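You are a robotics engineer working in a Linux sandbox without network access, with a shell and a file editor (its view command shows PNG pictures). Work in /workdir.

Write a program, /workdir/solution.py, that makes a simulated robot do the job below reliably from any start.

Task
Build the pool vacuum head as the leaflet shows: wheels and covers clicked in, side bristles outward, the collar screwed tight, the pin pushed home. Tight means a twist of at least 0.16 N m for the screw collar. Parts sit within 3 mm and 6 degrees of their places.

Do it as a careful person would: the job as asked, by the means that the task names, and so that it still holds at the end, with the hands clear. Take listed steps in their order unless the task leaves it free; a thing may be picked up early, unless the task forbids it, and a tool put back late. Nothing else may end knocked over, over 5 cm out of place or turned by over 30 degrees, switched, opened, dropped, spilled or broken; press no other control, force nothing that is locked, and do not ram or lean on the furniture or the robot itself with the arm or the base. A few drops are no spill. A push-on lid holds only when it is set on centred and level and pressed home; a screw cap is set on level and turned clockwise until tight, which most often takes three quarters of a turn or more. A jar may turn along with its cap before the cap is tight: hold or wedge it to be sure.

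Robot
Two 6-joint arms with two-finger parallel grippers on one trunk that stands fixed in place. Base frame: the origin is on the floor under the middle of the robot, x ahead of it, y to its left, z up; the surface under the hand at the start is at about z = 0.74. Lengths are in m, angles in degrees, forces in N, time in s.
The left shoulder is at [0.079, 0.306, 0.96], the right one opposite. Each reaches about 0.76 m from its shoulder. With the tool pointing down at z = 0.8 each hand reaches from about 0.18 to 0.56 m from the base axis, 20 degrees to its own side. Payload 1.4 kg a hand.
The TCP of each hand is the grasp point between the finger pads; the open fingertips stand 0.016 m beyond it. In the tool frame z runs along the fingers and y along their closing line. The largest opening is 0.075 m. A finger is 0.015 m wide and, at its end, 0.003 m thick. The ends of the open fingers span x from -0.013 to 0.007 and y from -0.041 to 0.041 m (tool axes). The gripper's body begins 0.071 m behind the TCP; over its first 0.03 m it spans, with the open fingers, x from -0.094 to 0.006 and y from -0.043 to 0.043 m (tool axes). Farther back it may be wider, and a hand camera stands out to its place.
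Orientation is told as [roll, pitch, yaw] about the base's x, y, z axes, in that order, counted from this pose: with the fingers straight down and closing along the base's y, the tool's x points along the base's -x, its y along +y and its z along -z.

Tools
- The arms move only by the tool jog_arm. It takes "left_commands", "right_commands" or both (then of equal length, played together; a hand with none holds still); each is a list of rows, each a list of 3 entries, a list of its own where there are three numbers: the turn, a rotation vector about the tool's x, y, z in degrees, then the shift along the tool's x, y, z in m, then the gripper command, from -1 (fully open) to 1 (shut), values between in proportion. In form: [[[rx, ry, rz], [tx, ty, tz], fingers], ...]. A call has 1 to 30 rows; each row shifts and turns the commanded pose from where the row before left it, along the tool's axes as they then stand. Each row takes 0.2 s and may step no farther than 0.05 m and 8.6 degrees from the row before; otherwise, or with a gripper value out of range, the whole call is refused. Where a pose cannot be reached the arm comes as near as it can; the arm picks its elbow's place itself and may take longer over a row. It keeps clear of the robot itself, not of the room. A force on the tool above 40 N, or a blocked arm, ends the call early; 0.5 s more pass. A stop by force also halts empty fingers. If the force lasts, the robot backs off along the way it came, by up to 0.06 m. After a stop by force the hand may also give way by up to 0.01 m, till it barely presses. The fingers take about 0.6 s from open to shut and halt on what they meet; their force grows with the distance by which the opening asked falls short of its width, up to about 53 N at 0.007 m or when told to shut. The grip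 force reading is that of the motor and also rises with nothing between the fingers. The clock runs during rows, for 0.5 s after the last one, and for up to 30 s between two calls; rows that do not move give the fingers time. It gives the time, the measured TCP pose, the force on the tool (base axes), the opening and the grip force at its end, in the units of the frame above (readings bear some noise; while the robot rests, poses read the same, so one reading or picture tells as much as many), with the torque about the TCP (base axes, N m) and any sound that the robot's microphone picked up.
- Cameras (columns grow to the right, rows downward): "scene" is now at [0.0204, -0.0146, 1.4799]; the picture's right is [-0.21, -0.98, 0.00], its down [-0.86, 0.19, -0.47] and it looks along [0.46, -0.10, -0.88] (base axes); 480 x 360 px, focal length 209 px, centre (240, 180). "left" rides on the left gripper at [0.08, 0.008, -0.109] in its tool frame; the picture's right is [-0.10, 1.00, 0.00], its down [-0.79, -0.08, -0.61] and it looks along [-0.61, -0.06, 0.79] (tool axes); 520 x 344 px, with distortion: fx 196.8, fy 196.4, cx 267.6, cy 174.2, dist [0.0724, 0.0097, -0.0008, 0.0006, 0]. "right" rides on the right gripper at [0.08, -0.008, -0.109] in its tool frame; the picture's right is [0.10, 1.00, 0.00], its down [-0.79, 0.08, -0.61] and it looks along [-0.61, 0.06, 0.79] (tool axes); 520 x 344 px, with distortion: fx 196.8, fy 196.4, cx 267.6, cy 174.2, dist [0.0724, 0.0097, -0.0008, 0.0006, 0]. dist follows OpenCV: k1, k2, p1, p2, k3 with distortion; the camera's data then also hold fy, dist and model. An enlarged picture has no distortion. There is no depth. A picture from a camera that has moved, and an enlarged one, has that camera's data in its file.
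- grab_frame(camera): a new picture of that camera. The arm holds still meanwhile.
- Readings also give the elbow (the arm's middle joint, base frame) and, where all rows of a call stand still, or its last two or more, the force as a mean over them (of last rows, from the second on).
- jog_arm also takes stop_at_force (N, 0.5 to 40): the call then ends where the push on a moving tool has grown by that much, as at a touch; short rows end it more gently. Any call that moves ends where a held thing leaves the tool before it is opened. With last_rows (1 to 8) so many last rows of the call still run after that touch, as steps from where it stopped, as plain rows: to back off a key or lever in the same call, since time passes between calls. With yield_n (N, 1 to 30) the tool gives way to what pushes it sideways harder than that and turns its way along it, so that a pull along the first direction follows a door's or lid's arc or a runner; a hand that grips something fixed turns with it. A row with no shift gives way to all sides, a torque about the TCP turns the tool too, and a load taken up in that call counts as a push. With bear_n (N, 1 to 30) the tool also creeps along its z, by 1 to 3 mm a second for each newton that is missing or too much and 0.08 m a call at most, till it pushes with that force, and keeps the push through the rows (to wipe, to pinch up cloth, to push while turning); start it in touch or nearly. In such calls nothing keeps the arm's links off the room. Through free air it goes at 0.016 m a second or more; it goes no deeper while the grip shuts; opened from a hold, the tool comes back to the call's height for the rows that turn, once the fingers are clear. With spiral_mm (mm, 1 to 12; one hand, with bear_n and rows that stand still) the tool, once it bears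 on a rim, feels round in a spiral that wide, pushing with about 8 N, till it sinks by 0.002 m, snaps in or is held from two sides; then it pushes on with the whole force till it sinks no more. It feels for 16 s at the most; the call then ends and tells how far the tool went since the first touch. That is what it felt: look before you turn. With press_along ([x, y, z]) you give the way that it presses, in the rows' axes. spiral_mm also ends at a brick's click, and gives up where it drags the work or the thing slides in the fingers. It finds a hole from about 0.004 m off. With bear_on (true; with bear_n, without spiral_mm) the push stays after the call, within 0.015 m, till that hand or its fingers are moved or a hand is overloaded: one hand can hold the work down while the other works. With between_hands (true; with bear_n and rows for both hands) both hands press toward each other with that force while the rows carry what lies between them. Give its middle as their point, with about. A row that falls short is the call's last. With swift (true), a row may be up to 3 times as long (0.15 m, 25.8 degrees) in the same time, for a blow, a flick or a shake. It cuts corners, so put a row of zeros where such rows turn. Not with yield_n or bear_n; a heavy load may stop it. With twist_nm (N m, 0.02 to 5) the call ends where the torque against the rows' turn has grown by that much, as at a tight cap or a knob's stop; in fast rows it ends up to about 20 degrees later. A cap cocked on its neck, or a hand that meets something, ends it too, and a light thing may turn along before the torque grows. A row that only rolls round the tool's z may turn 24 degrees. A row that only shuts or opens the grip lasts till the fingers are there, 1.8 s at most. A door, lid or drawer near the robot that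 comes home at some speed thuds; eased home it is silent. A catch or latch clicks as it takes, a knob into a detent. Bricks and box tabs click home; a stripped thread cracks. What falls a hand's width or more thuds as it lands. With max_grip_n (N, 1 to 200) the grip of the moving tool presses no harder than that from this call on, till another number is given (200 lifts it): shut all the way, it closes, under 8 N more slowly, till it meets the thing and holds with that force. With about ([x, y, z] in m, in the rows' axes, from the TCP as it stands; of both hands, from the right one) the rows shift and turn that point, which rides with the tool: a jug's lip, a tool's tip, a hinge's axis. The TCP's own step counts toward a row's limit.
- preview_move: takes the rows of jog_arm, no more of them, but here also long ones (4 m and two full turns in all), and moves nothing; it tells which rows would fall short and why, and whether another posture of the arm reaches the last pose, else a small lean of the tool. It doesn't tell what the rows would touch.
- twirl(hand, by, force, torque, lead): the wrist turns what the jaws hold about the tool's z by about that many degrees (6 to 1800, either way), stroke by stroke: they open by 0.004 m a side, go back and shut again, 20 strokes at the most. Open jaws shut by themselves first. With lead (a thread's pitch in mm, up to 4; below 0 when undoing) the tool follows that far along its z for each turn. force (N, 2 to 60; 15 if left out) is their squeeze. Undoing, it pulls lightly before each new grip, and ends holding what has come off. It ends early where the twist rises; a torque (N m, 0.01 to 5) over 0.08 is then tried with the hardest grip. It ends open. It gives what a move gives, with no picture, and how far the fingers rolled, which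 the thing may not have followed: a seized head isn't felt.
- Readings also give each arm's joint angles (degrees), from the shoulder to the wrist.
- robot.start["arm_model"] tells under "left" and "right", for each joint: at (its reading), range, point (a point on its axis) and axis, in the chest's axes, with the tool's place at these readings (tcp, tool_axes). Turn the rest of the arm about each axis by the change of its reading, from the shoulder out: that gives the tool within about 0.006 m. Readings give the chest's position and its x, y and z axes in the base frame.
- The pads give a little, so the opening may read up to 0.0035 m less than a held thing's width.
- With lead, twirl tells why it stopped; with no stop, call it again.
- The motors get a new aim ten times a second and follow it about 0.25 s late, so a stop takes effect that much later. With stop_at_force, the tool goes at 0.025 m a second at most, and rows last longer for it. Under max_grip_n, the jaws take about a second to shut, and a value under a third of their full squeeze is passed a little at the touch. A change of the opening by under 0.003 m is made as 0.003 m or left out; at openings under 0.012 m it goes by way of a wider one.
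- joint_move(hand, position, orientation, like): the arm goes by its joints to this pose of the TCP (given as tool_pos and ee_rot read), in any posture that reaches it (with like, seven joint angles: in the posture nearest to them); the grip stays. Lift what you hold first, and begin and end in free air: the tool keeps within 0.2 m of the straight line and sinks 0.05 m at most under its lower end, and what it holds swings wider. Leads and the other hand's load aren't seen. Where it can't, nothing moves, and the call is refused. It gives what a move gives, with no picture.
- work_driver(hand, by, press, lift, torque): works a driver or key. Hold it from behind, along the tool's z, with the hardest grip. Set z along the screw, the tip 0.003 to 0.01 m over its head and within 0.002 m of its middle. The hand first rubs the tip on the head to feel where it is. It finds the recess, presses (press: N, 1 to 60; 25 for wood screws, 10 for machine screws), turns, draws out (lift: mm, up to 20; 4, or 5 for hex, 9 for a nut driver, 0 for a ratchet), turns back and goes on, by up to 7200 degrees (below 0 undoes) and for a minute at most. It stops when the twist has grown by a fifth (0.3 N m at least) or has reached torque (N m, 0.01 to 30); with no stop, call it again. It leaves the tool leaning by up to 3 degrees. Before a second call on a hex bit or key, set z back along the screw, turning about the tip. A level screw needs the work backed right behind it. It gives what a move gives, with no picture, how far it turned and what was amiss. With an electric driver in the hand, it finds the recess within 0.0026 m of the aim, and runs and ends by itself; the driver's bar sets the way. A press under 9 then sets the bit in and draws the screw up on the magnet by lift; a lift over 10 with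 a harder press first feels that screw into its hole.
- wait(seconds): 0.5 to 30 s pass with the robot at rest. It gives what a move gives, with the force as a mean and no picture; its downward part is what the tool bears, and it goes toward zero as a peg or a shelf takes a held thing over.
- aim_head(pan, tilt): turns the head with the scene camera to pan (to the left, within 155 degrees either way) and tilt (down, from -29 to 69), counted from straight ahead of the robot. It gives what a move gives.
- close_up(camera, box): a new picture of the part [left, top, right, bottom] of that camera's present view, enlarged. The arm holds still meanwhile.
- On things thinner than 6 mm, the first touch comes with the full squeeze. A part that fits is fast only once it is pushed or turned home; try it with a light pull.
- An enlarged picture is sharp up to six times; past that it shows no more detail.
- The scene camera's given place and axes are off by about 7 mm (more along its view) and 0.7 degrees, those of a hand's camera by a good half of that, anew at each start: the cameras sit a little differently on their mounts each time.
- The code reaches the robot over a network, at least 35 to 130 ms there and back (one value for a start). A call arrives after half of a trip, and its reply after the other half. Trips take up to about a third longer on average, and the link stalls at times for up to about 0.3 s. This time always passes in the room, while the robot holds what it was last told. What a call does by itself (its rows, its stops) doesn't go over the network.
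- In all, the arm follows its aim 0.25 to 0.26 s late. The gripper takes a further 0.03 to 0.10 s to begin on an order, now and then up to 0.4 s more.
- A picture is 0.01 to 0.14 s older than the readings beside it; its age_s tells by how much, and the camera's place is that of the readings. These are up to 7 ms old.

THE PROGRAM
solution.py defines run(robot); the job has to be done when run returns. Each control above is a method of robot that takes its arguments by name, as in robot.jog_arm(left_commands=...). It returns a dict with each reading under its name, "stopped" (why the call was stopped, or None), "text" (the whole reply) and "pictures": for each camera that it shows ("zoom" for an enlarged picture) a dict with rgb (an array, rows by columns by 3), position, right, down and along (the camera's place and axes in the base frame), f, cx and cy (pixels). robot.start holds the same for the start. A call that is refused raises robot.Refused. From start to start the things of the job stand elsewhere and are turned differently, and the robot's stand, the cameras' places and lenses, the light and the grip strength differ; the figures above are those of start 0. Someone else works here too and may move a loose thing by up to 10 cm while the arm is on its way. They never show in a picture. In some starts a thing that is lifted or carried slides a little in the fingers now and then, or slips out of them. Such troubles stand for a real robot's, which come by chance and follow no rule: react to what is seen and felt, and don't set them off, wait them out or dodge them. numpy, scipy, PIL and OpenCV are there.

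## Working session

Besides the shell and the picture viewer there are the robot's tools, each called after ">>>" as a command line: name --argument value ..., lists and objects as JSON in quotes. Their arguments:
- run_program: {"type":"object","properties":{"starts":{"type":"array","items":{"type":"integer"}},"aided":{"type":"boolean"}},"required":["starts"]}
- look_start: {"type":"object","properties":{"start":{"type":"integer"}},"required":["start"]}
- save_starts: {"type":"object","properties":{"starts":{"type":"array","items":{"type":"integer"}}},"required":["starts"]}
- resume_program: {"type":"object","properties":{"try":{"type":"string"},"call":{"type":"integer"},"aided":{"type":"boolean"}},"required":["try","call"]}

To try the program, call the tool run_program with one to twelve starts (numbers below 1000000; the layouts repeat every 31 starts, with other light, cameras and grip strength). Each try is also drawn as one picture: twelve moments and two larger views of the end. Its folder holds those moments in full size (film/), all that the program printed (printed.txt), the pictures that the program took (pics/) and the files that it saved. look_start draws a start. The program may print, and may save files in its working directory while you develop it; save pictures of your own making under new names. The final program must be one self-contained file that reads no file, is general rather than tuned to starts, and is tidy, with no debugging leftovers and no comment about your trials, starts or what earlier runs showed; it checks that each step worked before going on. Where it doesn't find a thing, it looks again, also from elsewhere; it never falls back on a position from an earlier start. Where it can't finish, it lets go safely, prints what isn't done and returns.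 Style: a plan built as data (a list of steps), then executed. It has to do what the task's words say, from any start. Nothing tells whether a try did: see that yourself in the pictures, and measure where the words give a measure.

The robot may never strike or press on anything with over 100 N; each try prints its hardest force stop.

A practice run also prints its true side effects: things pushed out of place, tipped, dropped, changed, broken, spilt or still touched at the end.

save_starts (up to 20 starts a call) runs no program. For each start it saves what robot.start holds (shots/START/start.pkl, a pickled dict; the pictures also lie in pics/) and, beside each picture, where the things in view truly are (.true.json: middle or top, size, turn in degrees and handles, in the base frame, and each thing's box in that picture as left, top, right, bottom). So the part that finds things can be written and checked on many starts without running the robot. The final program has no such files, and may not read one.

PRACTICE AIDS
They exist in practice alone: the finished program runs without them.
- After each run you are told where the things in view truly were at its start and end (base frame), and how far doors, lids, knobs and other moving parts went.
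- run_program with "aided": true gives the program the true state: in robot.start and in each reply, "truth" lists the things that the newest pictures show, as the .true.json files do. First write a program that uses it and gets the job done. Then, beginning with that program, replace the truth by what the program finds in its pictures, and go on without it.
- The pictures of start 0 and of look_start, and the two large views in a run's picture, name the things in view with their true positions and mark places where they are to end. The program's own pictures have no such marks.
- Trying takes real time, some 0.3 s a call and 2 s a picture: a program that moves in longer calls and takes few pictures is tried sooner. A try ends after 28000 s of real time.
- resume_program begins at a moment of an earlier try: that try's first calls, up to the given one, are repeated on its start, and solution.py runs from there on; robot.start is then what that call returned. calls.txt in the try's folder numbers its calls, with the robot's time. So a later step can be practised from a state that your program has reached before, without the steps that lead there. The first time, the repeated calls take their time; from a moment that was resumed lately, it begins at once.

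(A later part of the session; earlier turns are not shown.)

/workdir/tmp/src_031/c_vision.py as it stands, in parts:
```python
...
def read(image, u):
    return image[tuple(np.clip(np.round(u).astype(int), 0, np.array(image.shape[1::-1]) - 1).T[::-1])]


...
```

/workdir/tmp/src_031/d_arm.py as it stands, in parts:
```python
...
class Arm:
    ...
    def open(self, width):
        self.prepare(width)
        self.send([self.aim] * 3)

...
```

```bash
cd /workdir; cat src/e_bench.py
```

```text
# ---------------------------------------------------------------- what is where

def leaflet_shape():
    """The room that the leaflet takes up behind the deck."""
    s = Shape()
    for i in range(6):
        s.box((255 + 15 * i, 420), (-225, 225), (0, 50 + 50 * i), False)
    return s


def shoulders_shape():
    """The room that the robot's own shoulders and neck take up."""
    s = Shape()
    for y in (-300, 0, 300):
        s.drum(70, 900, 1080, at=(60 * bool(y), y))
    return s


def berth_shape(radius, top):
    """The room that is kept clear around a tall part, which is easily knocked over."""
    s = Shape()
    s.drum(radius, 0, top)
    return s


LEAFLET = leaflet_shape()
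BERTHS = {FORK: berth_shape(29, 70), SWIVEL: berth_shape(27, 33)}
WIDE_BERTHS = {FORK: berth_shape(48, 95), SWIVEL: berth_shape(35, 45)}
UNSEEN = block_shape(300, 700, 124)                     # the room in which the tallest part may stand
SHOULDERS = shoulders_shape(), pose()
TRUNK = block_shape(160, 450, 80), pose([0.01, 0, 0.82])


def level(T):
    return turned(T, turn_onto(T[:3, 2], UP))


def grounded(T):
    """The deck's pose T, set flat on the table."""
    return shifted(level(T), UP * (TABLE + PLATE - T[2, 3]))


def apart(A, B):
    return norm((A - B)[:2, 3])


@dataclass(eq=False)
class Thing:
    kind: Kind
    T: np.ndarray
    askew: bool = False                                 # it does not lie in its usual way
    tried: tuple = ()                                   # the hand's attitudes in which it has been reached for


class Bench:
    """The deck, the parts fitted to it (in its frame) and the loose things on the table."""

    def __init__(self, robot):
        self.robot, self.deck, self.middle = robot, None, None
        self.correction = pose()                        # of the scene camera's given place
        self.fitted, self.loose, self.mistaken, self.carried = [], [], [], None

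    def mounted(self, deck, without=None):
        return [(t.kind.shape, deck @ t.T) for t in self.fitted if t is not without]

    def assembly(self, without=None):
        return [(DECK.shape, self.deck)] + self.mounted(self.deck, without)

    def solids(self, without=None, near=None):
        things = [(t.kind.shape, t.T) for t in self.loose if t is not without]
        return [(s, T) for s, T in self.assembly(without) + things
                if near is None or apart(T, near) < (0.3 if s in (DECK.shape, TRAY.shape) else 0.15)]

    def obstacles(self, without=None, berths=BERTHS):
        tall = [(berths[t.kind], level(t.T)) for t in self.loose
                if t is not without and t.kind in berths and t.T[2, 2] > 0.9]
        return self.solids(without) + tall + [(LEAFLET, pose(self.middle)), SHOULDERS]

    def airspace(self):
        """What a hand on its way keeps off, with all the room that the fork may take up if it has not been found."""
        unseen = [(UNSEEN, pose(self.middle + [0.1, 0, 0]))] * self.missing(FORK)
        return self.obstacles(berths=WIDE_BERTHS) + [TRUNK] + unseen

    def top(self):
        return max(apply(T, np.vstack(shape.corners))[:, 2].max() for shape, T in self.assembly())

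    def on_table(self, P, inset=0.0):
        x, y = np.moveaxis(P[..., :2] - self.middle[:2], -1, 0)
        return ((x > inset - 0.195) & (x < 0.42 - inset) & (abs(y) < 0.645 - inset)
                & ((x < 0.265 - inset) | (abs(y) > 0.235 + inset)))

    def missing(self, kind):
        return max(1, len(kind.seats)) - sum(t.kind is kind for t in self.loose + self.fitted) - (self.carried is kind)

    def mistakes(self, kind, T):
        """How often such a part was taken to be about there, and then was not."""
        return sum(k is kind and apart(T, M) < 0.025 for k, M in self.mistaken)

    def find_deck(self, pic):
        """The deck's pose in a picture of the whole table, and how well it fits."""
        P = pic.ground(TABLE + PLATE)
        ahead = ((abs(P[..., 0] - 0.42) < 0.32) & (abs(P[..., 1]) < 0.5)).astype(np.float32)
        guesses = [DECK.lying(rz(a * DEG), *pic.on_plane(u, UP * (TABLE + PLATE))[:2])
                   for u in blobs(pic, DECK, ahead, 1) for a in range(-40, 41, 2)]
        if not guesses:
            return None, 0.0
        T = search(DECK_PLATE, 'blue', guesses, pic, (), 0.14)[0][1]
        info = belief((10, 10, 8 if self.deck is None else 0.3), (0.2, 0.2, 5))
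        T = fit(DECK_PLATE, T, [pic], info, self.mounted(T), (10, 6, 3), tone='blue')[0]
        return fit(DECK.shape, T, [pic], info, self.mounted(T), (3, 2))

    def overview(self):
        """Finds the deck and the loose things with the scene camera."""
        pic = mosaic(self.robot)
        pic.T = self.correction @ pic.T
        T, quality = self.find_deck(pic)
        note('overview', '%.2f' % quality, None if self.deck is None or T is None else offset(self.deck, T) / np.repeat([MM, DEG], 3))  # DEV
        if self.deck is None:
            if quality < 0.2:
                raise Trouble('the deck is not in sight')
            self.correction, self.middle = grounded(T) @ inv(T), np.array([*T[:2, 3], TABLE])
            pic.T = self.correction @ pic.T
        if quality >= 0.2:
            self.deck = grounded(T)
        self.survey(pic, [], pose(self.middle), 2.0)

    def survey(self, pic, hand, around, radius):
        """Finds anew all the loose things that the picture shows within that radius."""
        P = pic.ground(TABLE + 0.015)
        free = self.on_table(P) & (np.linalg.norm(P[..., :2] - around[:2, 3], axis=2) < radius)
        self.loose = [t for t in self.loose if apart(t.T, around) > radius - 0.02 or t.askew
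                      or t.kind in (TRAY, STAND) and hand
                      or share_seen(t.kind.shape, t.T, pic, hand + self.solids(t, t.T)) < 0.7]
        for shape, T in hand + self.assembly():
            free &= cv2.dilate(pic.cover(shape, T), np.ones((5, 5))) == 0
        for kinds in ([FORK], [SWIVEL], [COLLAR], [TRAY], [RING, COVER, PIN], [STAND], [BRUSH, WEIGHT, WHEEL]):
            kinds = [kind for kind in kinds if self.missing(kind) > 0]
            unclaimed = free.copy()
            for thing in self.loose:
                if thing.kind not in (TRAY, STAND) or STAND in kinds:
                    unclaimed &= cv2.dilate(pic.cover(thing.kind.shape, thing.T), np.ones((5, 5))) == 0
            found = [f for kind in kinds for f in self.candidates(kind, pic, hand, unclaimed.astype(np.float32))]
            for score, kind, T in sorted(found, key=lambda f: f[1].plain - f[0]):
                if (self.missing(kind) > 0 and score > kind.plain and not self.taken(kind, T, pic)
                        and self.mistakes(kind, T) < (2 if hand else 1)):
                    self.loose.append(Thing(kind, kind.like(T, self.deck)))
                    dev_fit('survey', kind.name, score, T)  # DEV

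    def candidates(self, kind, pic, hand, free):
        middle = kind.lying(np.eye(3), 0, 0)[2, 3] - TABLE
        heights = {FORK: (0.02, 0.06, 0.11), SWIVEL: (0.01, 0.055)}.get(kind, [middle])
        for u in blobs(pic, kind, free, 14 if kind.tone in ('white', 'grey', 'dark') else 3 + self.missing(kind)):
            places = [pic.on_plane(u, UP * (TABLE + h)) for h in heights]
            guesses = [T for p in places for T in kind.guesses(*p[:2], {TRAY: 5, FORK: 30}.get(kind, 15), bool(hand))]
            others = hand + [(t.kind.shape, t.T) for t in self.loose
                             if t.kind in (FORK, SWIVEL) and apart(t.T, guesses[0]) < 0.2]
            score, T = match(kind, guesses, pic, others, {TRAY: 0.13, FORK: 0.04}.get(kind, 0.025))[0]
            if share_seen(kind.shape, T, pic, others) > 0.35:
                yield score, kind, T

    def taken(self, kind, T, pic):
        """Whether another thing already accounts for that place or for that part of the picture."""
        mask = pic.cover(kind.shape, T)
        return any(apart(T, t.T) < 0.024 or (mask & pic.cover(t.kind.shape, t.T)).sum() > 0.6 * mask.sum()
                   for t in self.loose if (t.kind.tone == 'card') == (kind.tone == 'card'))

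    def match_fallen(self, kind, pic, u, hand):
        """The best poses of a part that lies in any way, on the table or on the deck, about that pixel."""
        x, y, _ = apply(inv(self.deck), pic.on_plane(u, UP * (TABLE + PLATE + 0.015)))
        floor = PLATE + 3 * MM if abs(x) < 0.075 and abs(y) < 0.18 else 0
        rests = [kind.lying(R, 0, 0, floor) for R in kind.tumbles()]
        guesses = [pose(pic.on_plane(u, T[:3, 3]), T[:3, :3]) for T in rests]
        others = hand + [(t.kind.shape, t.T) for t in self.loose if t.kind in BERTHS]
        return match(kind, guesses, pic, others, 0.04 if kind is FORK else 0.022, 8, belief(7, 10))

    def suspects(self, kind, pic, hand, around):
        """The places at which the picture may show a part that fell about there, the likeliest first."""
        free = self.on_table(pic.ground(TABLE + 0.015), 8 * MM) & self.on_table(pic.ground(TABLE), 8 * MM)
        fitted = [(t.kind.shape, self.deck @ t.T) for t in self.fitted if t.kind.tone == kind.tone]
        for shape, T in hand + fitted + [(t.kind.shape, t.T) for t in self.loose if t.kind in PARTS]:
            free &= cv2.dilate(pic.cover(shape, T), np.ones((5, 5))) == 0
        found = [self.match_fallen(kind, pic, u, hand)[0] for u in blobs(pic, kind, free.astype(np.float32), 6)]
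        note('suspects', [(round(s, 2), np.round(T[:3, 3] * 1e3).tolist()) for s, T in found])  # DEV
        found.sort(key=lambda f: 3 * apart(f[1], around) + 0.5 * self.mistakes(kind, f[1]) - f[0])
        return [T for score, T in found if score > 0.85 * kind.plain and self.on_table(T[:3, 3], 8 * MM)
                and not self.accounted_for(kind, T) and self.mistakes(kind, T) < 4]

    def accounted_for(self, kind, T):
        known = [(t.kind, t.T) for t in self.loose] + [(t.kind, self.deck @ t.T) for t in self.fitted]
        return any(k.tone == kind.tone and norm((T - M)[:3, 3]) < (24 if k is COLLAR else 12) * MM for k, M in known)

    def identify(self, kind, point, views):
        """Measures a fallen part in whole and enlarged pictures from several sides; False if it is not there."""
        others, pics = self.solids(near=pose(point)), [close for _, close in views]

        def fitted(T):
            """The pictures' places are a little off, so each gets a last fit of its own."""
            T = fit(kind.shape, T, pics, belief(10, 10), others, (8, 5, 4, 3))[0]
            fits = [(*measure(kind.shape, T, [pic], belief(1.5, 1), others), pic) for pic in pics]
            score = np.mean([rating(kind, *found, others) for found in fits])
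            edges = sum(len(visible(kind.shape, own, pic, others)[0])
                        * (likeness(kind.shape, kind.tone, own, pic, others)[0, 0, 0] - 0.3 + 0.008 * T[2, 2])
                        for own, _, pic in fits)
            return score - max(0, TABLE - kind.bottom(T) - 4 * MM) / 0.01, edges, T
        starts = search_views(kind, point, [wide for wide, _ in views], [], 0.04 if kind is FORK else 0.026)[:12]
        T = max(map(fitted, starts), key=lambda f: f[0])[2]
        found = [fitted(T @ pose(R=R)) for R in FLIPS + spins('y', (90, 270)) * (kind is PIN)]
        score, _, T = max((f for f in found if f[0] > max(f[0] for f in found) - 0.15), key=lambda f: f[1])
        for pic in pics: dev_fit('fallen', kind.name, score, T, pic, kind.shape, others)  # DEV
        if score < 0.9 * kind.plain or self.accounted_for(kind, T):
            return False
        self.loose.append(Thing(kind, T, askew=True))
        return True

    def inspect(self, arm, thing, rough=False):
        """Measures a loose thing with the hand's camera; False if it is not there."""
        kind, hand = thing.kind, [(hand_shape(arm.opening), arm.T)]
        others, poses = hand + self.solids(thing, thing.T), [thing.T]
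        if rough:
            wide = arm.picture()
            guesses = poses if thing.askew else kind.guesses(*thing.T[:2, 3], 12)
            poses = [T for _, T in match(kind, guesses, wide, hand, 0.03, 5)]
        close = arm.picture(poses[0][:3, 3], 1.7 if kind is FORK else 2.5)
        if rough and kind is BRUSH:
            poses += [match(kind, [poses[0] @ pose(R=R)], close, others, 0.013)[0][1] for R in FLIPS[1:]]
        info = belief((5, 5, 3), (4, 4, 8) if kind is WHEEL or thing.askew else (1, 1, 8))
        expected = (lambda T: T) if thing.askew else kind.settled

        def best_fit(starts):
            found = [fit(kind.shape, T, [close], info, others, (4, 2, 1, 0.6), expected(T)) for T in starts]
            return max(found, key=lambda f: rating(kind, *f, close, others))[0]
        T = best_fit(poses)
        if rough and kind is WHEEL:                     # its outline is much the same for many ways of its axle
            T = best_fit([T] + [pose(T[:3, 3], guess[:3, :3]) for guess in kind.guesses(0, 0, 15)])
        T, quality = measure_part(kind, T, close, info, others, expected(T))
        score = rating(kind, T, quality, close, others)
        dev_fit('inspect', kind.name, (score, quality), T, close, kind.shape, others)  # DEV
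        if quality < 0.22 or score < 0.7 * kind.plain:
            return False
        thing.T = kind.like(T, thing.T)
        thing.askew |= kind is BRUSH and T[2, 2] < 0
        if rough:
            self.check_neighbours(wide, hand, thing)
        return True

    def check_neighbours(self, pic, hand, thing):
        for other in self.loose:
            if other is not thing and apart(other.T, thing.T) < 0.16:
                others = hand + self.solids(other, other.T)
                if share_seen(other.kind.shape, other.T, pic, others) > 0.7:
                    score, T = match(other.kind, [other.T], pic, hand, 0.025)[0]
                    if score > other.kind.plain:
                        other.T = T

    def sight_deck(self, pics, hand, reach, calibrated=True):
        """The deck's pose, within reach of where it was, in a whole and an enlarged picture; and how well it fits."""
        dev_deck(self, pics, hand, reach)  # DEV
        others, T, r = hand + self.mounted(self.deck), self.deck, reach / MM
        info = belief((r / 2, r / 2, 1), (0.4, 0.4, r / 6)) if calibrated else belief(r / 2, r / 8)
        for reaches in [(30, 20), (12, 8), (5, 3)][reach <= 20 * MM:]:
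            T = Outline(DECK.shape, T, pics[:1], others, 'blue').fit(T, info, reaches, grounded(self.deck))[0]
        T = Outline(DECK.shape, T, pics, others, gap=8).best([self.deck, T], belief(6, 2), 4, 0.005)[0]
        T, quality = fit(DECK.shape, T, pics, belief(5, 2), others, (1.2, 0.7))
        dev_fit('deck', 'deck', quality, T, pics[-1], DECK.shape, others)  # DEV
        afloat = abs(T[2, 3] - TABLE - PLATE) > 5 * MM or T[2, 2] < np.cos(2.5 * DEG)
        return T, 0.0 if calibrated and afloat else quality

    def glimpse_deck(self, pic, hand):
        """The same from an enlarged picture alone, for when the hand has hardly moved."""
        others, info = hand + self.mounted(self.deck), belief((3, 3, 0.5), (0.15, 0.15, 1))
        T = Outline(DECK.shape, self.deck, [pic], others, gap=7).best([self.deck], info, 3, 0.005, self.deck)[0]
        T, quality = fit(DECK.shape, T, [pic], info, others, (1.2, 0.6), self.deck)
        dev_fit('deck', 'glimpse', quality, T, pic, DECK.shape, others)  # DEV
        return T, quality
```

>>> save_starts --starts '[227]'

```text
shots/227: start.pkl, pics/000_scene.true.json, pics/000_right.true.json, pics/000_left.true.json
```

```bash
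cd /workdir; ls runs/032_start256/pics | sed -n '1,6p;600,610p'; grep -n "aim_head" runs/032_start256/calls.txt | head -30; python - <<'EOF'
import re
for s in (256,251,266):
    L=open(f'runs/032_start{s}/calls.txt').read().splitlines()
    print(s,len(L), L[:3])
EOF
sed -n 1,175p src/b_models.py
```

```text
000_left.json
000_left.png
000_right.json
000_right.png
000_scene.json
000_scene.png
2041_zoom.png
2055_zoom.json
2055_zoom.png
2058_zoom.json
2058_zoom.png
2064_zoom.json
2064_zoom.png
2072_zoom.json
2072_zoom.png
2073_zoom.json
2073_zoom.png
5:5 14.6 s aim_head
311:311 539.9 s aim_head
450:450 751.6 s aim_head
256 2618 ['1 0.8 s joint_move', '2 7.2 s jog_arm', '3 7.9 s joint_move']
251 415 ['1 0.8 s joint_move', '2 7.0 s jog_arm', '3 7.8 s joint_move']
266 422 ['1 0.8 s joint_move', '2 7.0 s jog_arm', '3 7.8 s joint_move']


# ---------------------------------------------------------------- the things, in mm

PLATE = 16 * MM
SIGNS = (-1, 1)
CORNERS = [(1, 1), (1, -1), (-1, 1), (-1, -1)]


def oblong(x, y, half_x, half_y, z):
    return [(x + a * half_x, y + b * half_y, z) for a, b in ((-1, -1), (1, -1), (1, 1), (-1, 1))]


def wall(shape, axis, inner, side, span, thick, high, bevel):
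    """A wall along an axis, from `inner` outward to that side, with a lead-in on its inner top edge."""
    outer = inner + side * thick
    section = [(inner, 0), (outer, 0), (outer, high), (inner + side * bevel, high), (inner, high - 1.5 * bevel)]
    shape.prism(section if axis == 'x' else [(v, u) for u, v in section], axis, *span)


def plate_shape():
    s = Shape()
    s.loop(oblong(0, 0, 75, 180, 0))
    s.box((-75, 75), (-180, 180), (-5.6, 0), False)
    for a, b in CORNERS:
        s.loop(oblong(36 * a, 134 * b, 21.5, 8.5, 0))
    return s


def deck_shape():
    s = plate_shape()
    s.loop(oblong(0, 0, 75, 180, -5.6))
    for a, b in CORNERS:
        x, slot, frame = 36 * a, 134 * b, 77 * b
        for c in SIGNS:
            wall(s, 'x', slot + 17.2 * c, c, (x - 8.05, x + 8.05), 4.25, 10.6, 1.6)
            for d in SIGNS:
                wall(s, 'y', x + 3.8 * d, d, (slot + 8.9 * c, slot + 17.4 * c), 4.25, 10.6, 1.6)
            wall(s, 'x', frame + 27.4 * c, c, (x - 18.7, x + 18.7), 3.3, 5, 1.3)
            wall(s, 'y', x + 15.4 * c, c, (frame - 27.4, frame + 27.4), 3.3, 5, 1.3)
    for c in SIGNS:
        s.box((-22, 22), (169 * c - 1.95, 169 * c + 1.95), (0, 17.2))
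        s.box((54 + 11.67 * c, 54 + 14.17 * c), (-12.3, 12.3), (0, 15.6))
        s.rim(4.4, 5.9 * c, 'y', (34.2, 54))
    s.box((43.2, 64.8), (-5.9, 5.9), (0, 43.85))
    s.box((48.4, 59.6), (18.7, 22.25), (0, 39.65))
    s.drum(21.85, 0, 16, rims=(0,))
    s.drum(22.1, 16, 29.7, rims=(1,))
    s.drum(21.85, 29.7, 32.6, rims=(1,))
    s.drum(16.45, 32.6, 45.5)
    s.prism(circle(16) * 15.3, 'z', 45.5, 47.1, False)
    s.rim(15.3, 47.1)
    s.rim(13.3, 47.1)
    return s


def wheel_shape():
    s = Shape()
    s.drum(20, -5.85, 5.85, 'y')
    s.prism(circle(16) * 18.8, 'y', -7.06, 7.06, False)
    s.drum(3.5, -17.4, 17.4, 'y')
    for c in SIGNS:
        s.rim(15.9, 7.06 * c, 'y')
        s.rim(18.8, 7.06 * c, 'y')
    return s


def block_shape(x, y, z):
    s = Shape()
    s.box((-x, x), (-y, y), (-z, z))
    return s


def weight_shape():
    s = block_shape(14.8, 26.8, 8.45)
    for c in SIGNS:
        s.path([(4.8 * c, -10, 8.45), (4.8 * c, 10, 8.45)])
    return s


def brush_shape():
    s = block_shape(28.5, 8.33, 11.84)
    s.box((-25.55, 25.55), (8.33, 21.2), (-8.5, 1.5))
    s.loop(oblong(0, 0, 22.3, 2.3, -11.84))
    return s


def ring_shape():
    s = Shape()
    s.drum(21.5, -1.8, 1.8, bore=16.93)
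    for c in SIGNS:
        s.rim(16.93, 1.8 * c)
    return s


def swivel_shape():
    s = Shape()
    s.drum(21.3, -29, -27)
    s.drum(19.2, -27, 27, rims=(0,))
    s.prism(circle(16) * 18.3, 'z', 27, 29, False)
    s.rim(18.3, 29)
    s.rim(15.9, 29)
    return s


def collar_shape():
    s = Shape()
    s.drum(27.5, -11.9, 11.9)
    s.rim(19.9, 11.9)
    return s


def fork_shape():
    s = Shape()
    s.drum(14, -8.5, 62)
    s.rim(11.3, 62)
    s.box((-10.8, 10.8), (-12.3, 12.3), (-16.7, -8.5))
    for c in SIGNS:
        s.box((-10.8, 10.8), (6.5 * c, 12.3 * c), (-62, -16.7))
        s.rim(4.35, 12.3 * c, 'y', (-27.7, 0))
    return s


def pin_shape():
    s = block_shape(7.8, 9.7, 7.8)
    s.drum(3.95, 9.7, 38, 'y')
    s.prism(circle(16) * 2.4, 'y', 38, 39.5, False)
    s.rim(2.4, 39.5, 'y')
    return s


def stand_shape():
    s = Shape()
    s.box((-27, 27), (-27, 27), (0, 3))
    s.box((-30, 30), (-9, 9), (3, 14))
    return s


def tray_shape():
    s = Shape()
    s.box((-135, 135), (-26, 26), (0, 3))
    for x in (-100, -33, 33, 100):
        s.box((x - 19, x + 19), (-11, 11), (3, 9))
    return s


def finger_shape(opening):
    """The fingers in the tool frame: their solids, and their outline as the hand's camera sees it."""
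    s = Shape()
    knuckle = [(8.2, 0, -12.3), (8.2, 7.4, -12.3), (-29, 0, -12.3), (-29, 4, -12.3)]
    for c in SIGNS:
        def placed(points):
            return [(x, c * (opening / MM / 2 + thick), z) for x, thick, z in points]
        s.solid(placed([(7, 0, 16), (7.8, 2.6, 15.7), (-3.5, 0, 16), (-3.5, 2.6, 15.7), *knuckle]))
        s.solid(placed([(8.5, 22, -47.6), (8.5, 1, -66), (8.5, 22, -66), (-60, 2, -47), (-60, 12, -66), *knuckle]))
        s.path(placed([(-45.4, 2.1, -30), (-16.1, 0.1, 1.7), (-3.45, 0.1, 15.9), (7, 0.1, 16), (7.8, 2.58, 15.7),
                       (8.2, 7.42, -12.3), (8.5, 22, -47.6)]))
    return s


def hand_shape(opening):
    s = finger_shape(opening)
    s.box((-94, 8), (-47, 47), (-135, -66), False)
    return s


def spins(axis, degrees):
    return [rot(np.eye(3)['xyz'.index(axis)] * a * DEG) for a in degrees]


def seat(x, y, z, yaw=0):
    return pose(np.array([x, y, z]) * MM, rz(yaw * DEG))


@dataclass
```

```bash
cd /workdir; cat src/f_plan.py
```

```text
# ---------------------------------------------------------------- room to move

def cloud(shape, gap):
    """Points, about gap apart, along the edges and across the faces of the shape's solids."""
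    points = []
    for corners in shape.corners:
        for a, b, c in corners[ConvexHull(corners).simplices]:
            n = int(max(norm(a - b), norm(b - c), norm(c - a)) / gap) + 1
            w = grid(np.arange(n + 1), np.arange(n + 1)) / n
            w = w[w.sum(1) <= 1.001]
            points.append(a + w @ [b - a, c - a])
    points = np.vstack(points)
    points = points[np.argsort(-np.linalg.norm(points - points.mean(0), axis=1))]
    return points[np.unique(np.round(points / gap), axis=0, return_index=True)[1]].astype(np.float32)


@lru_cache(maxsize=256)
def finger_cloud(width):
    """The fingers, shut on a thing of that width and let go of it."""
    shut, loose = (cloud(finger_shape(w), 4 * MM) for w in (width + 3 * MM, min(WIDEST, width + 14 * MM)))
    keep = np.arange(len(shut)) % 4 == 0
    return np.r_[shut[(shut[:, 2] > 0) | keep], loose[loose[:, 2] > 0], loose[loose[:, 2] <= 0][::3]]


def body_cloud():
    s = Shape()
    s.box((-94, 8), (-47, 47), (-105, -68), False)
    s.drum(38, -200, -105, at=(-44, 0))
    s.box((66, 97), (-23, 23), (-128, -95), False)
    s.box((0, 66), (-15, 15), (-135, -112), False)
    return cloud(s, 15 * MM)


BODY = body_cloud()
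GUARDS = np.array([(x, y * c, z, r) for c in SIGNS for x, y, z, r in (      # balls that the robot keeps off its stand
    (-3, 35, -5, 36), (-3, 50, -49, 35), (77, 5, -128, 41), (-82, 46, -60, 40))]) * MM
STAND_EDGE = np.array([0.143, 0.85])
EYE, SIGHT = np.array([80, 0, -109]) * MM, unit([-0.42, 0, 0.9])


def placed(poses, points):
    poses = poses.astype(np.float32)
    return points @ poses[..., :3, :3].swapaxes(-1, -2) + poses[..., None, :3, 3]


class Relief:
    """The height of whatever stands on the table, with a narrow, a middling and a wide margin around it."""
    CELL, CORNER = 2 * MM, np.float32([-0.4, -1.0])

    def __init__(self, solids):
        top = np.full((1000, 700), TABLE, np.float32)
        for P in sorted((apply(T, c) for shape, T in solids for c in shape.corners), key=lambda P: P[:, 2].max()):
            hull = cv2.convexHull(np.round((P[:, :2] - self.CORNER) / self.CELL).astype(np.int32))
            cv2.fillConvexPoly(top, hull, float(max(TABLE, P[:, 2].max())))
        self.maps = [cv2.dilate(top, cv2.getStructuringElement(cv2.MORPH_ELLIPSE, (n, n))) for n in (3, 9, 19)]

    def gap(self, P, margin):
        """How high the lowest of the points P is over what is under it."""
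        cell = np.clip((P[..., :2] - self.CORNER) / self.CELL + 0.5, 0, [699, 999]).astype(int)
        return (P[..., 2] - self.maps[margin][cell[..., 1], cell[..., 0]]).min(-1)


def reach_cost(arm, tools, shifts):
    """How awkward the tool poses are for the arm, also when so shifted; infinite where it can't take them."""
    leeway = np.min([arm.chain.leeway(arm.calibration.rough_joints(pose(d) @ tools)) for d in shifts], 0)
    lean = np.arccos(np.clip(-tools[..., 2, 2], -1, 1))
    guards = placed(tools, GUARDS[:, :3]) - arm.calibration.bias()
    room = (np.linalg.norm(np.maximum(guards[..., ::2] - STAND_EDGE, 0), axis=-1) - GUARDS[:, 3]).min(-1)
    cost = ((lean / (30 * DEG)) ** 2 + (np.maximum(0, 22 * DEG - leeway) / (14 * DEG)) ** 2
            + (np.maximum(0, 50 * MM - room) / (20 * MM)) ** 2)
    return np.where((leeway > 2 * DEG) & (lean < 58 * DEG) & (room > 12 * MM), cost, np.inf)


def crowding_cost(tools, width, relief):
    """How near the hand comes to things, and whether they block its camera; infinite where it would touch."""
    fingers, body = placed(tools, finger_cloud(width)), placed(tools, BODY)
    sight = placed(tools, np.float32(np.linspace(EYE, FINGERTIPS, 14)[:-2]))
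    cost = 0.8 * (relief.gap(fingers, 1) < 0) + 1.0 * (relief.gap(body, 2) < 15 * MM) + 1.5 * (relief.gap(sight, 0) < 0)
    cost += 8 * ramp(body[..., 2].min(-1) - TABLE, 18 * MM, 5 * MM)
    return np.where((relief.gap(fingers, 0) > 0.5 * MM) & (relief.gap(body, 1) > 5 * MM), cost, np.inf)


def sight_cost(kind, tools):
    """How badly the hand's camera sees the seat of the held part, for looking at it too flatly."""
    slope = np.arcsin(tools[..., 2, :3] @ unit(EYE - FINGERTIPS)) / DEG
    return 8 * np.maximum(0, 1 - (slope - kind.flattest) / 15)


def hold_costs(arm, poses, turns, holds, relief, shifts, seating=None):
    """For each pose of a part and each hold: the cost with the best of the turns, and the tool's pose."""
    poses, turns, costs, chosen = np.array(poses)[:, None], np.array([pose(R=R) for R in turns]), [], []
    for hold in holds:
        tools = poses @ (turns @ hold.tool)
        cost, downward = np.full(tools.shape[:2], np.inf), tools[..., 2, 2] < -0.5
        cost[downward] = reach_cost(arm, tools[downward], shifts)
        cost += sight_cost(seating, tools) if seating else 0
        cost[np.argsort(np.argsort(cost, -1), -1) >= max(3, 200 // len(poses))] = np.inf
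        reached = np.isfinite(cost)
        batches = np.array_split(tools[reached], reached.sum() // 300 + 1)
        cost[reached] += hold.cost + np.concatenate([crowding_cost(batch, hold.width, relief) for batch in batches])
        best = np.arange(len(poses)), cost.argmin(1)
        costs.append(cost[best])
        chosen.append(tools[best])
    return np.stack(costs, 1), np.stack(chosen, 1)


class Route:
    """The cheapest ways to bring a part of some kind to a seat, if need be by setting it down on the way.
    With `clear_of` it has to be set down, and well away from that pose."""
    RELAY = 4.0
    LIFTS = (UP * 0, UP * 0.045)

    def __init__(self, bench, arms, kind, seat, clear_of=None):
        self.bench, self.arms, self.kind, self.seat, self.clear_of = bench, arms, kind, seat, clear_of
        self.spots, self.relays, self.holds, self.rests = None, 0, kind.pinches, kind.rests
        if any(t.askew and t.kind is kind for t in bench.loose):
            self.widen()

    def widen(self):
        """Takes in the ways to right a part."""
        self.holds = self.kind.pinches + self.kind.rolled_pinches()
        self.spots, self.rests = None, [*self.kind.rests, *self.kind.attitudes()]

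    def to_seat(self, arm, holds, relief, hover=True):
        kind, inward = self.kind, self.bench.deck[:3, :3] @ self.kind.inward
        before = -inward * (kind.gates[0][0] + 12) * MM
        T = shifted(self.bench.deck @ kind.entering(self.seat), -inward * kind.short * MM)
        shifts = (0 * UP, before, before + UP * 0.02) if hover else [0 * UP]
        cost, tools = hold_costs(arm, [T], kind.either or kind.same, holds, relief, shifts, kind)
        return np.where([hold.fits for hold in holds], cost[0], np.inf), tools[0]

    def places(self, relief, R):
        """Free places on the table for a part that lies so; for one that is put aside, also far from there."""
        places = grid(np.arange(0.24, 0.62, 0.012), np.arange(-0.6, 0.6, 0.012), [TABLE + MM])
        radius = np.linalg.norm(np.vstack(self.kind.shape.corners) @ R[:2].T, axis=1).max()
        ring = np.c_[np.r_[circle(12), circle(6) / 2] * radius, np.zeros(18)]
        free = self.bench.on_table(places, radius + 0.015) & (relief.gap(places[:, None] + ring, 2) > 0)
        if self.clear_of is None:
            free &= abs(places[:, 1]) < 0.42
        else:
            free &= np.linalg.norm(places - self.clear_of[:3, 3], axis=1) > 0.24
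        if not free.any():
            return []
        places = places[free, :2]
        return places[spread(places, 28, np.linalg.norm(places - [0.3, 0], axis=1).argmin(), 0.04)]

    def find_spots(self, thing):
        """Poses in which to set the part down, and what it costs to go on from each."""
        kind, relief = self.kind, Relief(self.bench.obstacles(thing))
        lies = [(kind.lying(rz(a * DEG) @ R, x, y, 0), self.RELAY + 4 * bool(i)) for i, R in enumerate(self.rests)
                for x, y in self.places(relief, R)[:28 if i < len(kind.rests) else 16]
                for a in range(0, max(1, 360 if i else kind.period), 30)]
        if not lies:
            raise Trouble('there is no free place on the table')
        poses, tolls = (np.array(x) for x in zip(*lies))
        there = np.array([hold_costs(arm, poses, kind.same, self.holds, relief, self.LIFTS)[0] for arm in self.arms])
        onward = direct = np.array([self.to_seat(arm, self.holds, relief)[0] for arm in self.arms])
        for _ in range(4):
            rest = tolls + (there + onward[:, None]).min((0, 2))
            onward = np.minimum(direct, (there + rest[:, None]).min(1))
        if self.clear_of is not None:
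            others = [t.T for t in self.bench.loose if t is not thing] + [self.bench.deck @ S for S in BRUSH.seats]
            rest = np.minimum(rest, 20) / 4 + [(0.25 / min(apart(T, other) for other in others)) ** 2 for T in poses]
            onward = (there + rest[:, None]).min(1)
        self.spots = poses, rest, onward

    def options(self, thing, shift=0 * UP):
        """Every way to take the thing: its cost, the arm, the hold and the tool's pose."""
        kind, relief = self.kind, Relief(self.bench.obstacles(thing))
        sunk = UP * max(0, TABLE - kind.bottom(thing.T))
        for i, arm in enumerate(self.arms):
            cost, tools = hold_costs(arm, [shifted(thing.T, sunk + shift)], kind.same, self.holds, relief, self.LIFTS)
            onward = self.spots[2][i] if self.spots else self.to_seat(arm, self.holds, relief)[0]
            for c, hold, tool in zip(cost[0] + onward, self.holds, tools[0]):
                repeats = sum(turn_between(R, tool) < 15 * DEG for R in thing.tried)
                yield c + 3 * repeats, arm, hold, shifted(tool, -sunk)

    def pick(self, thing, near=None):
        """The best way to take the thing; one near a given arm and pose is preferred."""
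        def rank(option):
            cost, arm, _, tool = option
            return cost + 0.7 * (near is not None and (near[0] is not arm or turn_between(tool, near[1]) > 15 * DEG))
        best = min(self.options(thing), key=rank)
        if not self.spots and (best[0] > self.RELAY + 1 or self.clear_of is not None):
            self.find_spots(thing)
            best = min(self.options(thing), key=rank)
        return best

    def sure(self, thing):
        """Whether a hand gets at the thing, also if that lies a little off where it seems to."""
        if not self.spots:
            self.find_spots(thing)
        shifts = np.c_[circle(4), np.zeros(4)] * 5 * MM
        return all(any(np.isfinite(option[0]) for option in self.options(thing, shift)) for shift in shifts)

    def choose(self, things):
        """The thing that is best taken next."""
        things = sorted(things, key=lambda thing: min(option[0] for option in self.options(thing)))
        if self.pick(things[0])[0] > self.RELAY + 1:
            things.sort(key=lambda thing: self.pick(thing)[0])
        return things[0]

    def place(self, arm, hold, afresh=False):
        """Where to take a part that is so held: the tool's pose there, and whether that is at the seat."""
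        relief = Relief(self.bench.obstacles())
        (cost,), (tool,) = self.to_seat(arm, [hold], relief)
        if not np.isfinite(cost):
            (cost,), (tool,) = self.to_seat(arm, [hold], relief, hover=False)
            cost += 3
        cost += 100 * afresh
        if cost > self.RELAY + 2 + 2 * self.relays:
            if not self.spots:
                self.find_spots(None)
            poses, rest, _ = self.spots
            costs, tools = hold_costs(arm, poses, self.kind.same, [hold], relief, self.LIFTS)
            costs = costs[:, 0] + np.minimum(rest, 50) + 2 * np.linalg.norm(poses[:, :2, 3] - arm.T[:2, 3], axis=1)
            if costs.min() < cost:
                self.relays += 1
                return tools[costs.argmin(), 0], False
        if np.isfinite(cost):
            return tool, True
        if self.rests is not self.kind.rests:
            raise Trouble('there is no place within reach for it')
        self.widen()
        return self.place(arm, hold, afresh)


def best_hold(arms, busy, poses, holds, relief, spans=(1,)):
    """The arm, and its tool's poses, with which to hold a part through a span of successive ones of these poses."""
    options = []
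    for arm in arms:
        cost, tools = hold_costs(arm, poses, [np.eye(3)], holds, relief, (0 * UP, 0.025 * UP))
        options += [(cost[i:i + span, j].max() + 0.7 * (arm is not busy) - span / 2, arm, tools[i:i + span, j])
                    for span in spans for i, j in np.ndindex(len(poses) - span + 1, len(holds))]
    cost, arm, tools = min(options, key=lambda o: o[0])
    note('best hold', '%.1f' % cost, len(tools), arm.side, arm.calibration.joints(tools[0]) / DEG, arm.calibration.joints(tools[-1]) / DEG)  # DEV
    if not np.isfinite(cost):
        raise Trouble('neither hand gets at it')
    return arm, tools


def best_pull(arms, thing, relief):
    """The arm, the tool's pose with the fingertips on or just behind a part, and the way to draw it from there:
    toward the arm, or away from the robot's stand if it lies close to that."""
    kind, options = thing.kind, []
    top, half = np.r_[thing.T[:2, 3], kind.top(thing.T) - MM], abs(kind.shape.corners[0]).max(0)
    for arm in arms:
        x, y, _ = top - arm.chain.root
        heading = rz(np.arctan2(y, x) if top[0] > 0.3 else np.pi)
        turns = [heading @ ry(-a) @ rz(h) @ DOWN for a, h in grid(np.arange(20, 58, 6), np.arange(0, 360, 45)) * DEG]
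        for aside in (0, -25, 25, -45, 45, -70, 70):
            out = heading @ rz(aside * DEG)[:, 0]
            track = top - np.outer(np.linspace(0, 0.08, 9), out)
            if relief.gap(track * [1, 1, 0] + UP * (TABLE + MM), 2) < 0:
                continue
            for beyond in np.linspace(0, (half / np.maximum(abs(out @ thing.T[:3, :3]), 1e-6)).min() + 8 * MM, 6):
                tools = np.array([pose(top + out * beyond, R) @ pose([0, 0, -16 * MM]) for R in turns])
                cost = reach_cost(arm, tools, (0 * UP, 0.025 * UP, -0.07 * out)) / 4 + abs(aside) / 45 - beyond / 0.01
                cost += sum(crowding_cost(pose(UP * 5 * MM - out * d) @ tools, 0, relief) for d in (0, 0.035, 0.07)) / 3
                options.append((cost.min(), arm, tools[cost.argmin()], -0.07 * out))
    cost, *best = min(options, key=lambda o: o[0], default=[np.inf])
    if not np.isfinite(cost):
        raise Trouble(f'the {kind.name} is out of reach')
    return best


def spread(points, count, first, least=0.0):
    """Indices of up to so many points that lie far from each other."""
    chosen, distance = [first], np.linalg.norm(points - points[first], axis=1)
    while len(chosen) < count and distance.max() > least:
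        chosen.append(distance.argmax())
        distance = np.minimum(distance, np.linalg.norm(points - points[chosen[-1]], axis=1))
    return chosen


def viewpoints(arm, point, distances, relief, clear=0.03):
    """Tool poses from which the hand's camera looks down at the point past the fingertips, and their joints."""
    tools = np.array([pose(point, rz(h) @ ry(-a) @ rx(b) @ DOWN) @ pose(-EYE - SIGHT * d) for h, a, b, d in
                      grid(np.arange(0, 360, 15) * DEG, np.array([-30, -15, 0, 12, 25]) * DEG,
                           np.array([-15, 0, 15]) * DEG, distances)])
    q = arm.calibration.rough_joints(tools)
    good = arm.chain.leeway(q) > 12 * DEG
    good[good] = relief.gap(placed(tools[good], np.r_[BODY, finger_cloud(WIDEST)]), 2) > clear
    return tools[good], q[good]


def way_over(arm, goal, relief, load):
    """The lowest path by which the tool, with a load's points, passes from over its place to over the goal."""
    width = max(arm.opening, (1 - arm.fingers) * WIDEST / 2)
    points = np.r_[BODY, finger_cloud(round(width, 3))[::3], load].astype(np.float32)
    ends, best = (arm.T, goal), (np.inf, None)
    for height in np.arange(min(T[2, 3] for T in ends), 1.1, 0.012):
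        a, b = (arm.calibration.joints(shifted(T, UP * max(0, height - T[2, 3]))) for T in ends)
        middle = arm.calibration.pose((a + b) / 2)
        outward = unit((middle[:3, 3] - arm.chain.root) * [1, 1, 0])
        for detour in (0, -0.06, 0.06, -0.12, -0.18) if apart(*ends) > 0.12 else (0,):
            via = arm.calibration.joints(shifted(middle, outward * detour + UP * max(0, height - middle[2, 3])))
            path = np.r_[np.linspace(a, via, 16), np.linspace(via, b, 16)[1:]]
            cost = height + 0.15 * abs(detour)
            if cost < best[0] and relief.gap(placed(np.array([arm.calibration.pose(q) for q in path]), points),
                                             2).min() > 12 * MM:
                best = cost, (a, via, b)
        if height > best[0]:
            break
    if best[1] is None:
        raise Trouble('there is no free way')
    return best[1]
```

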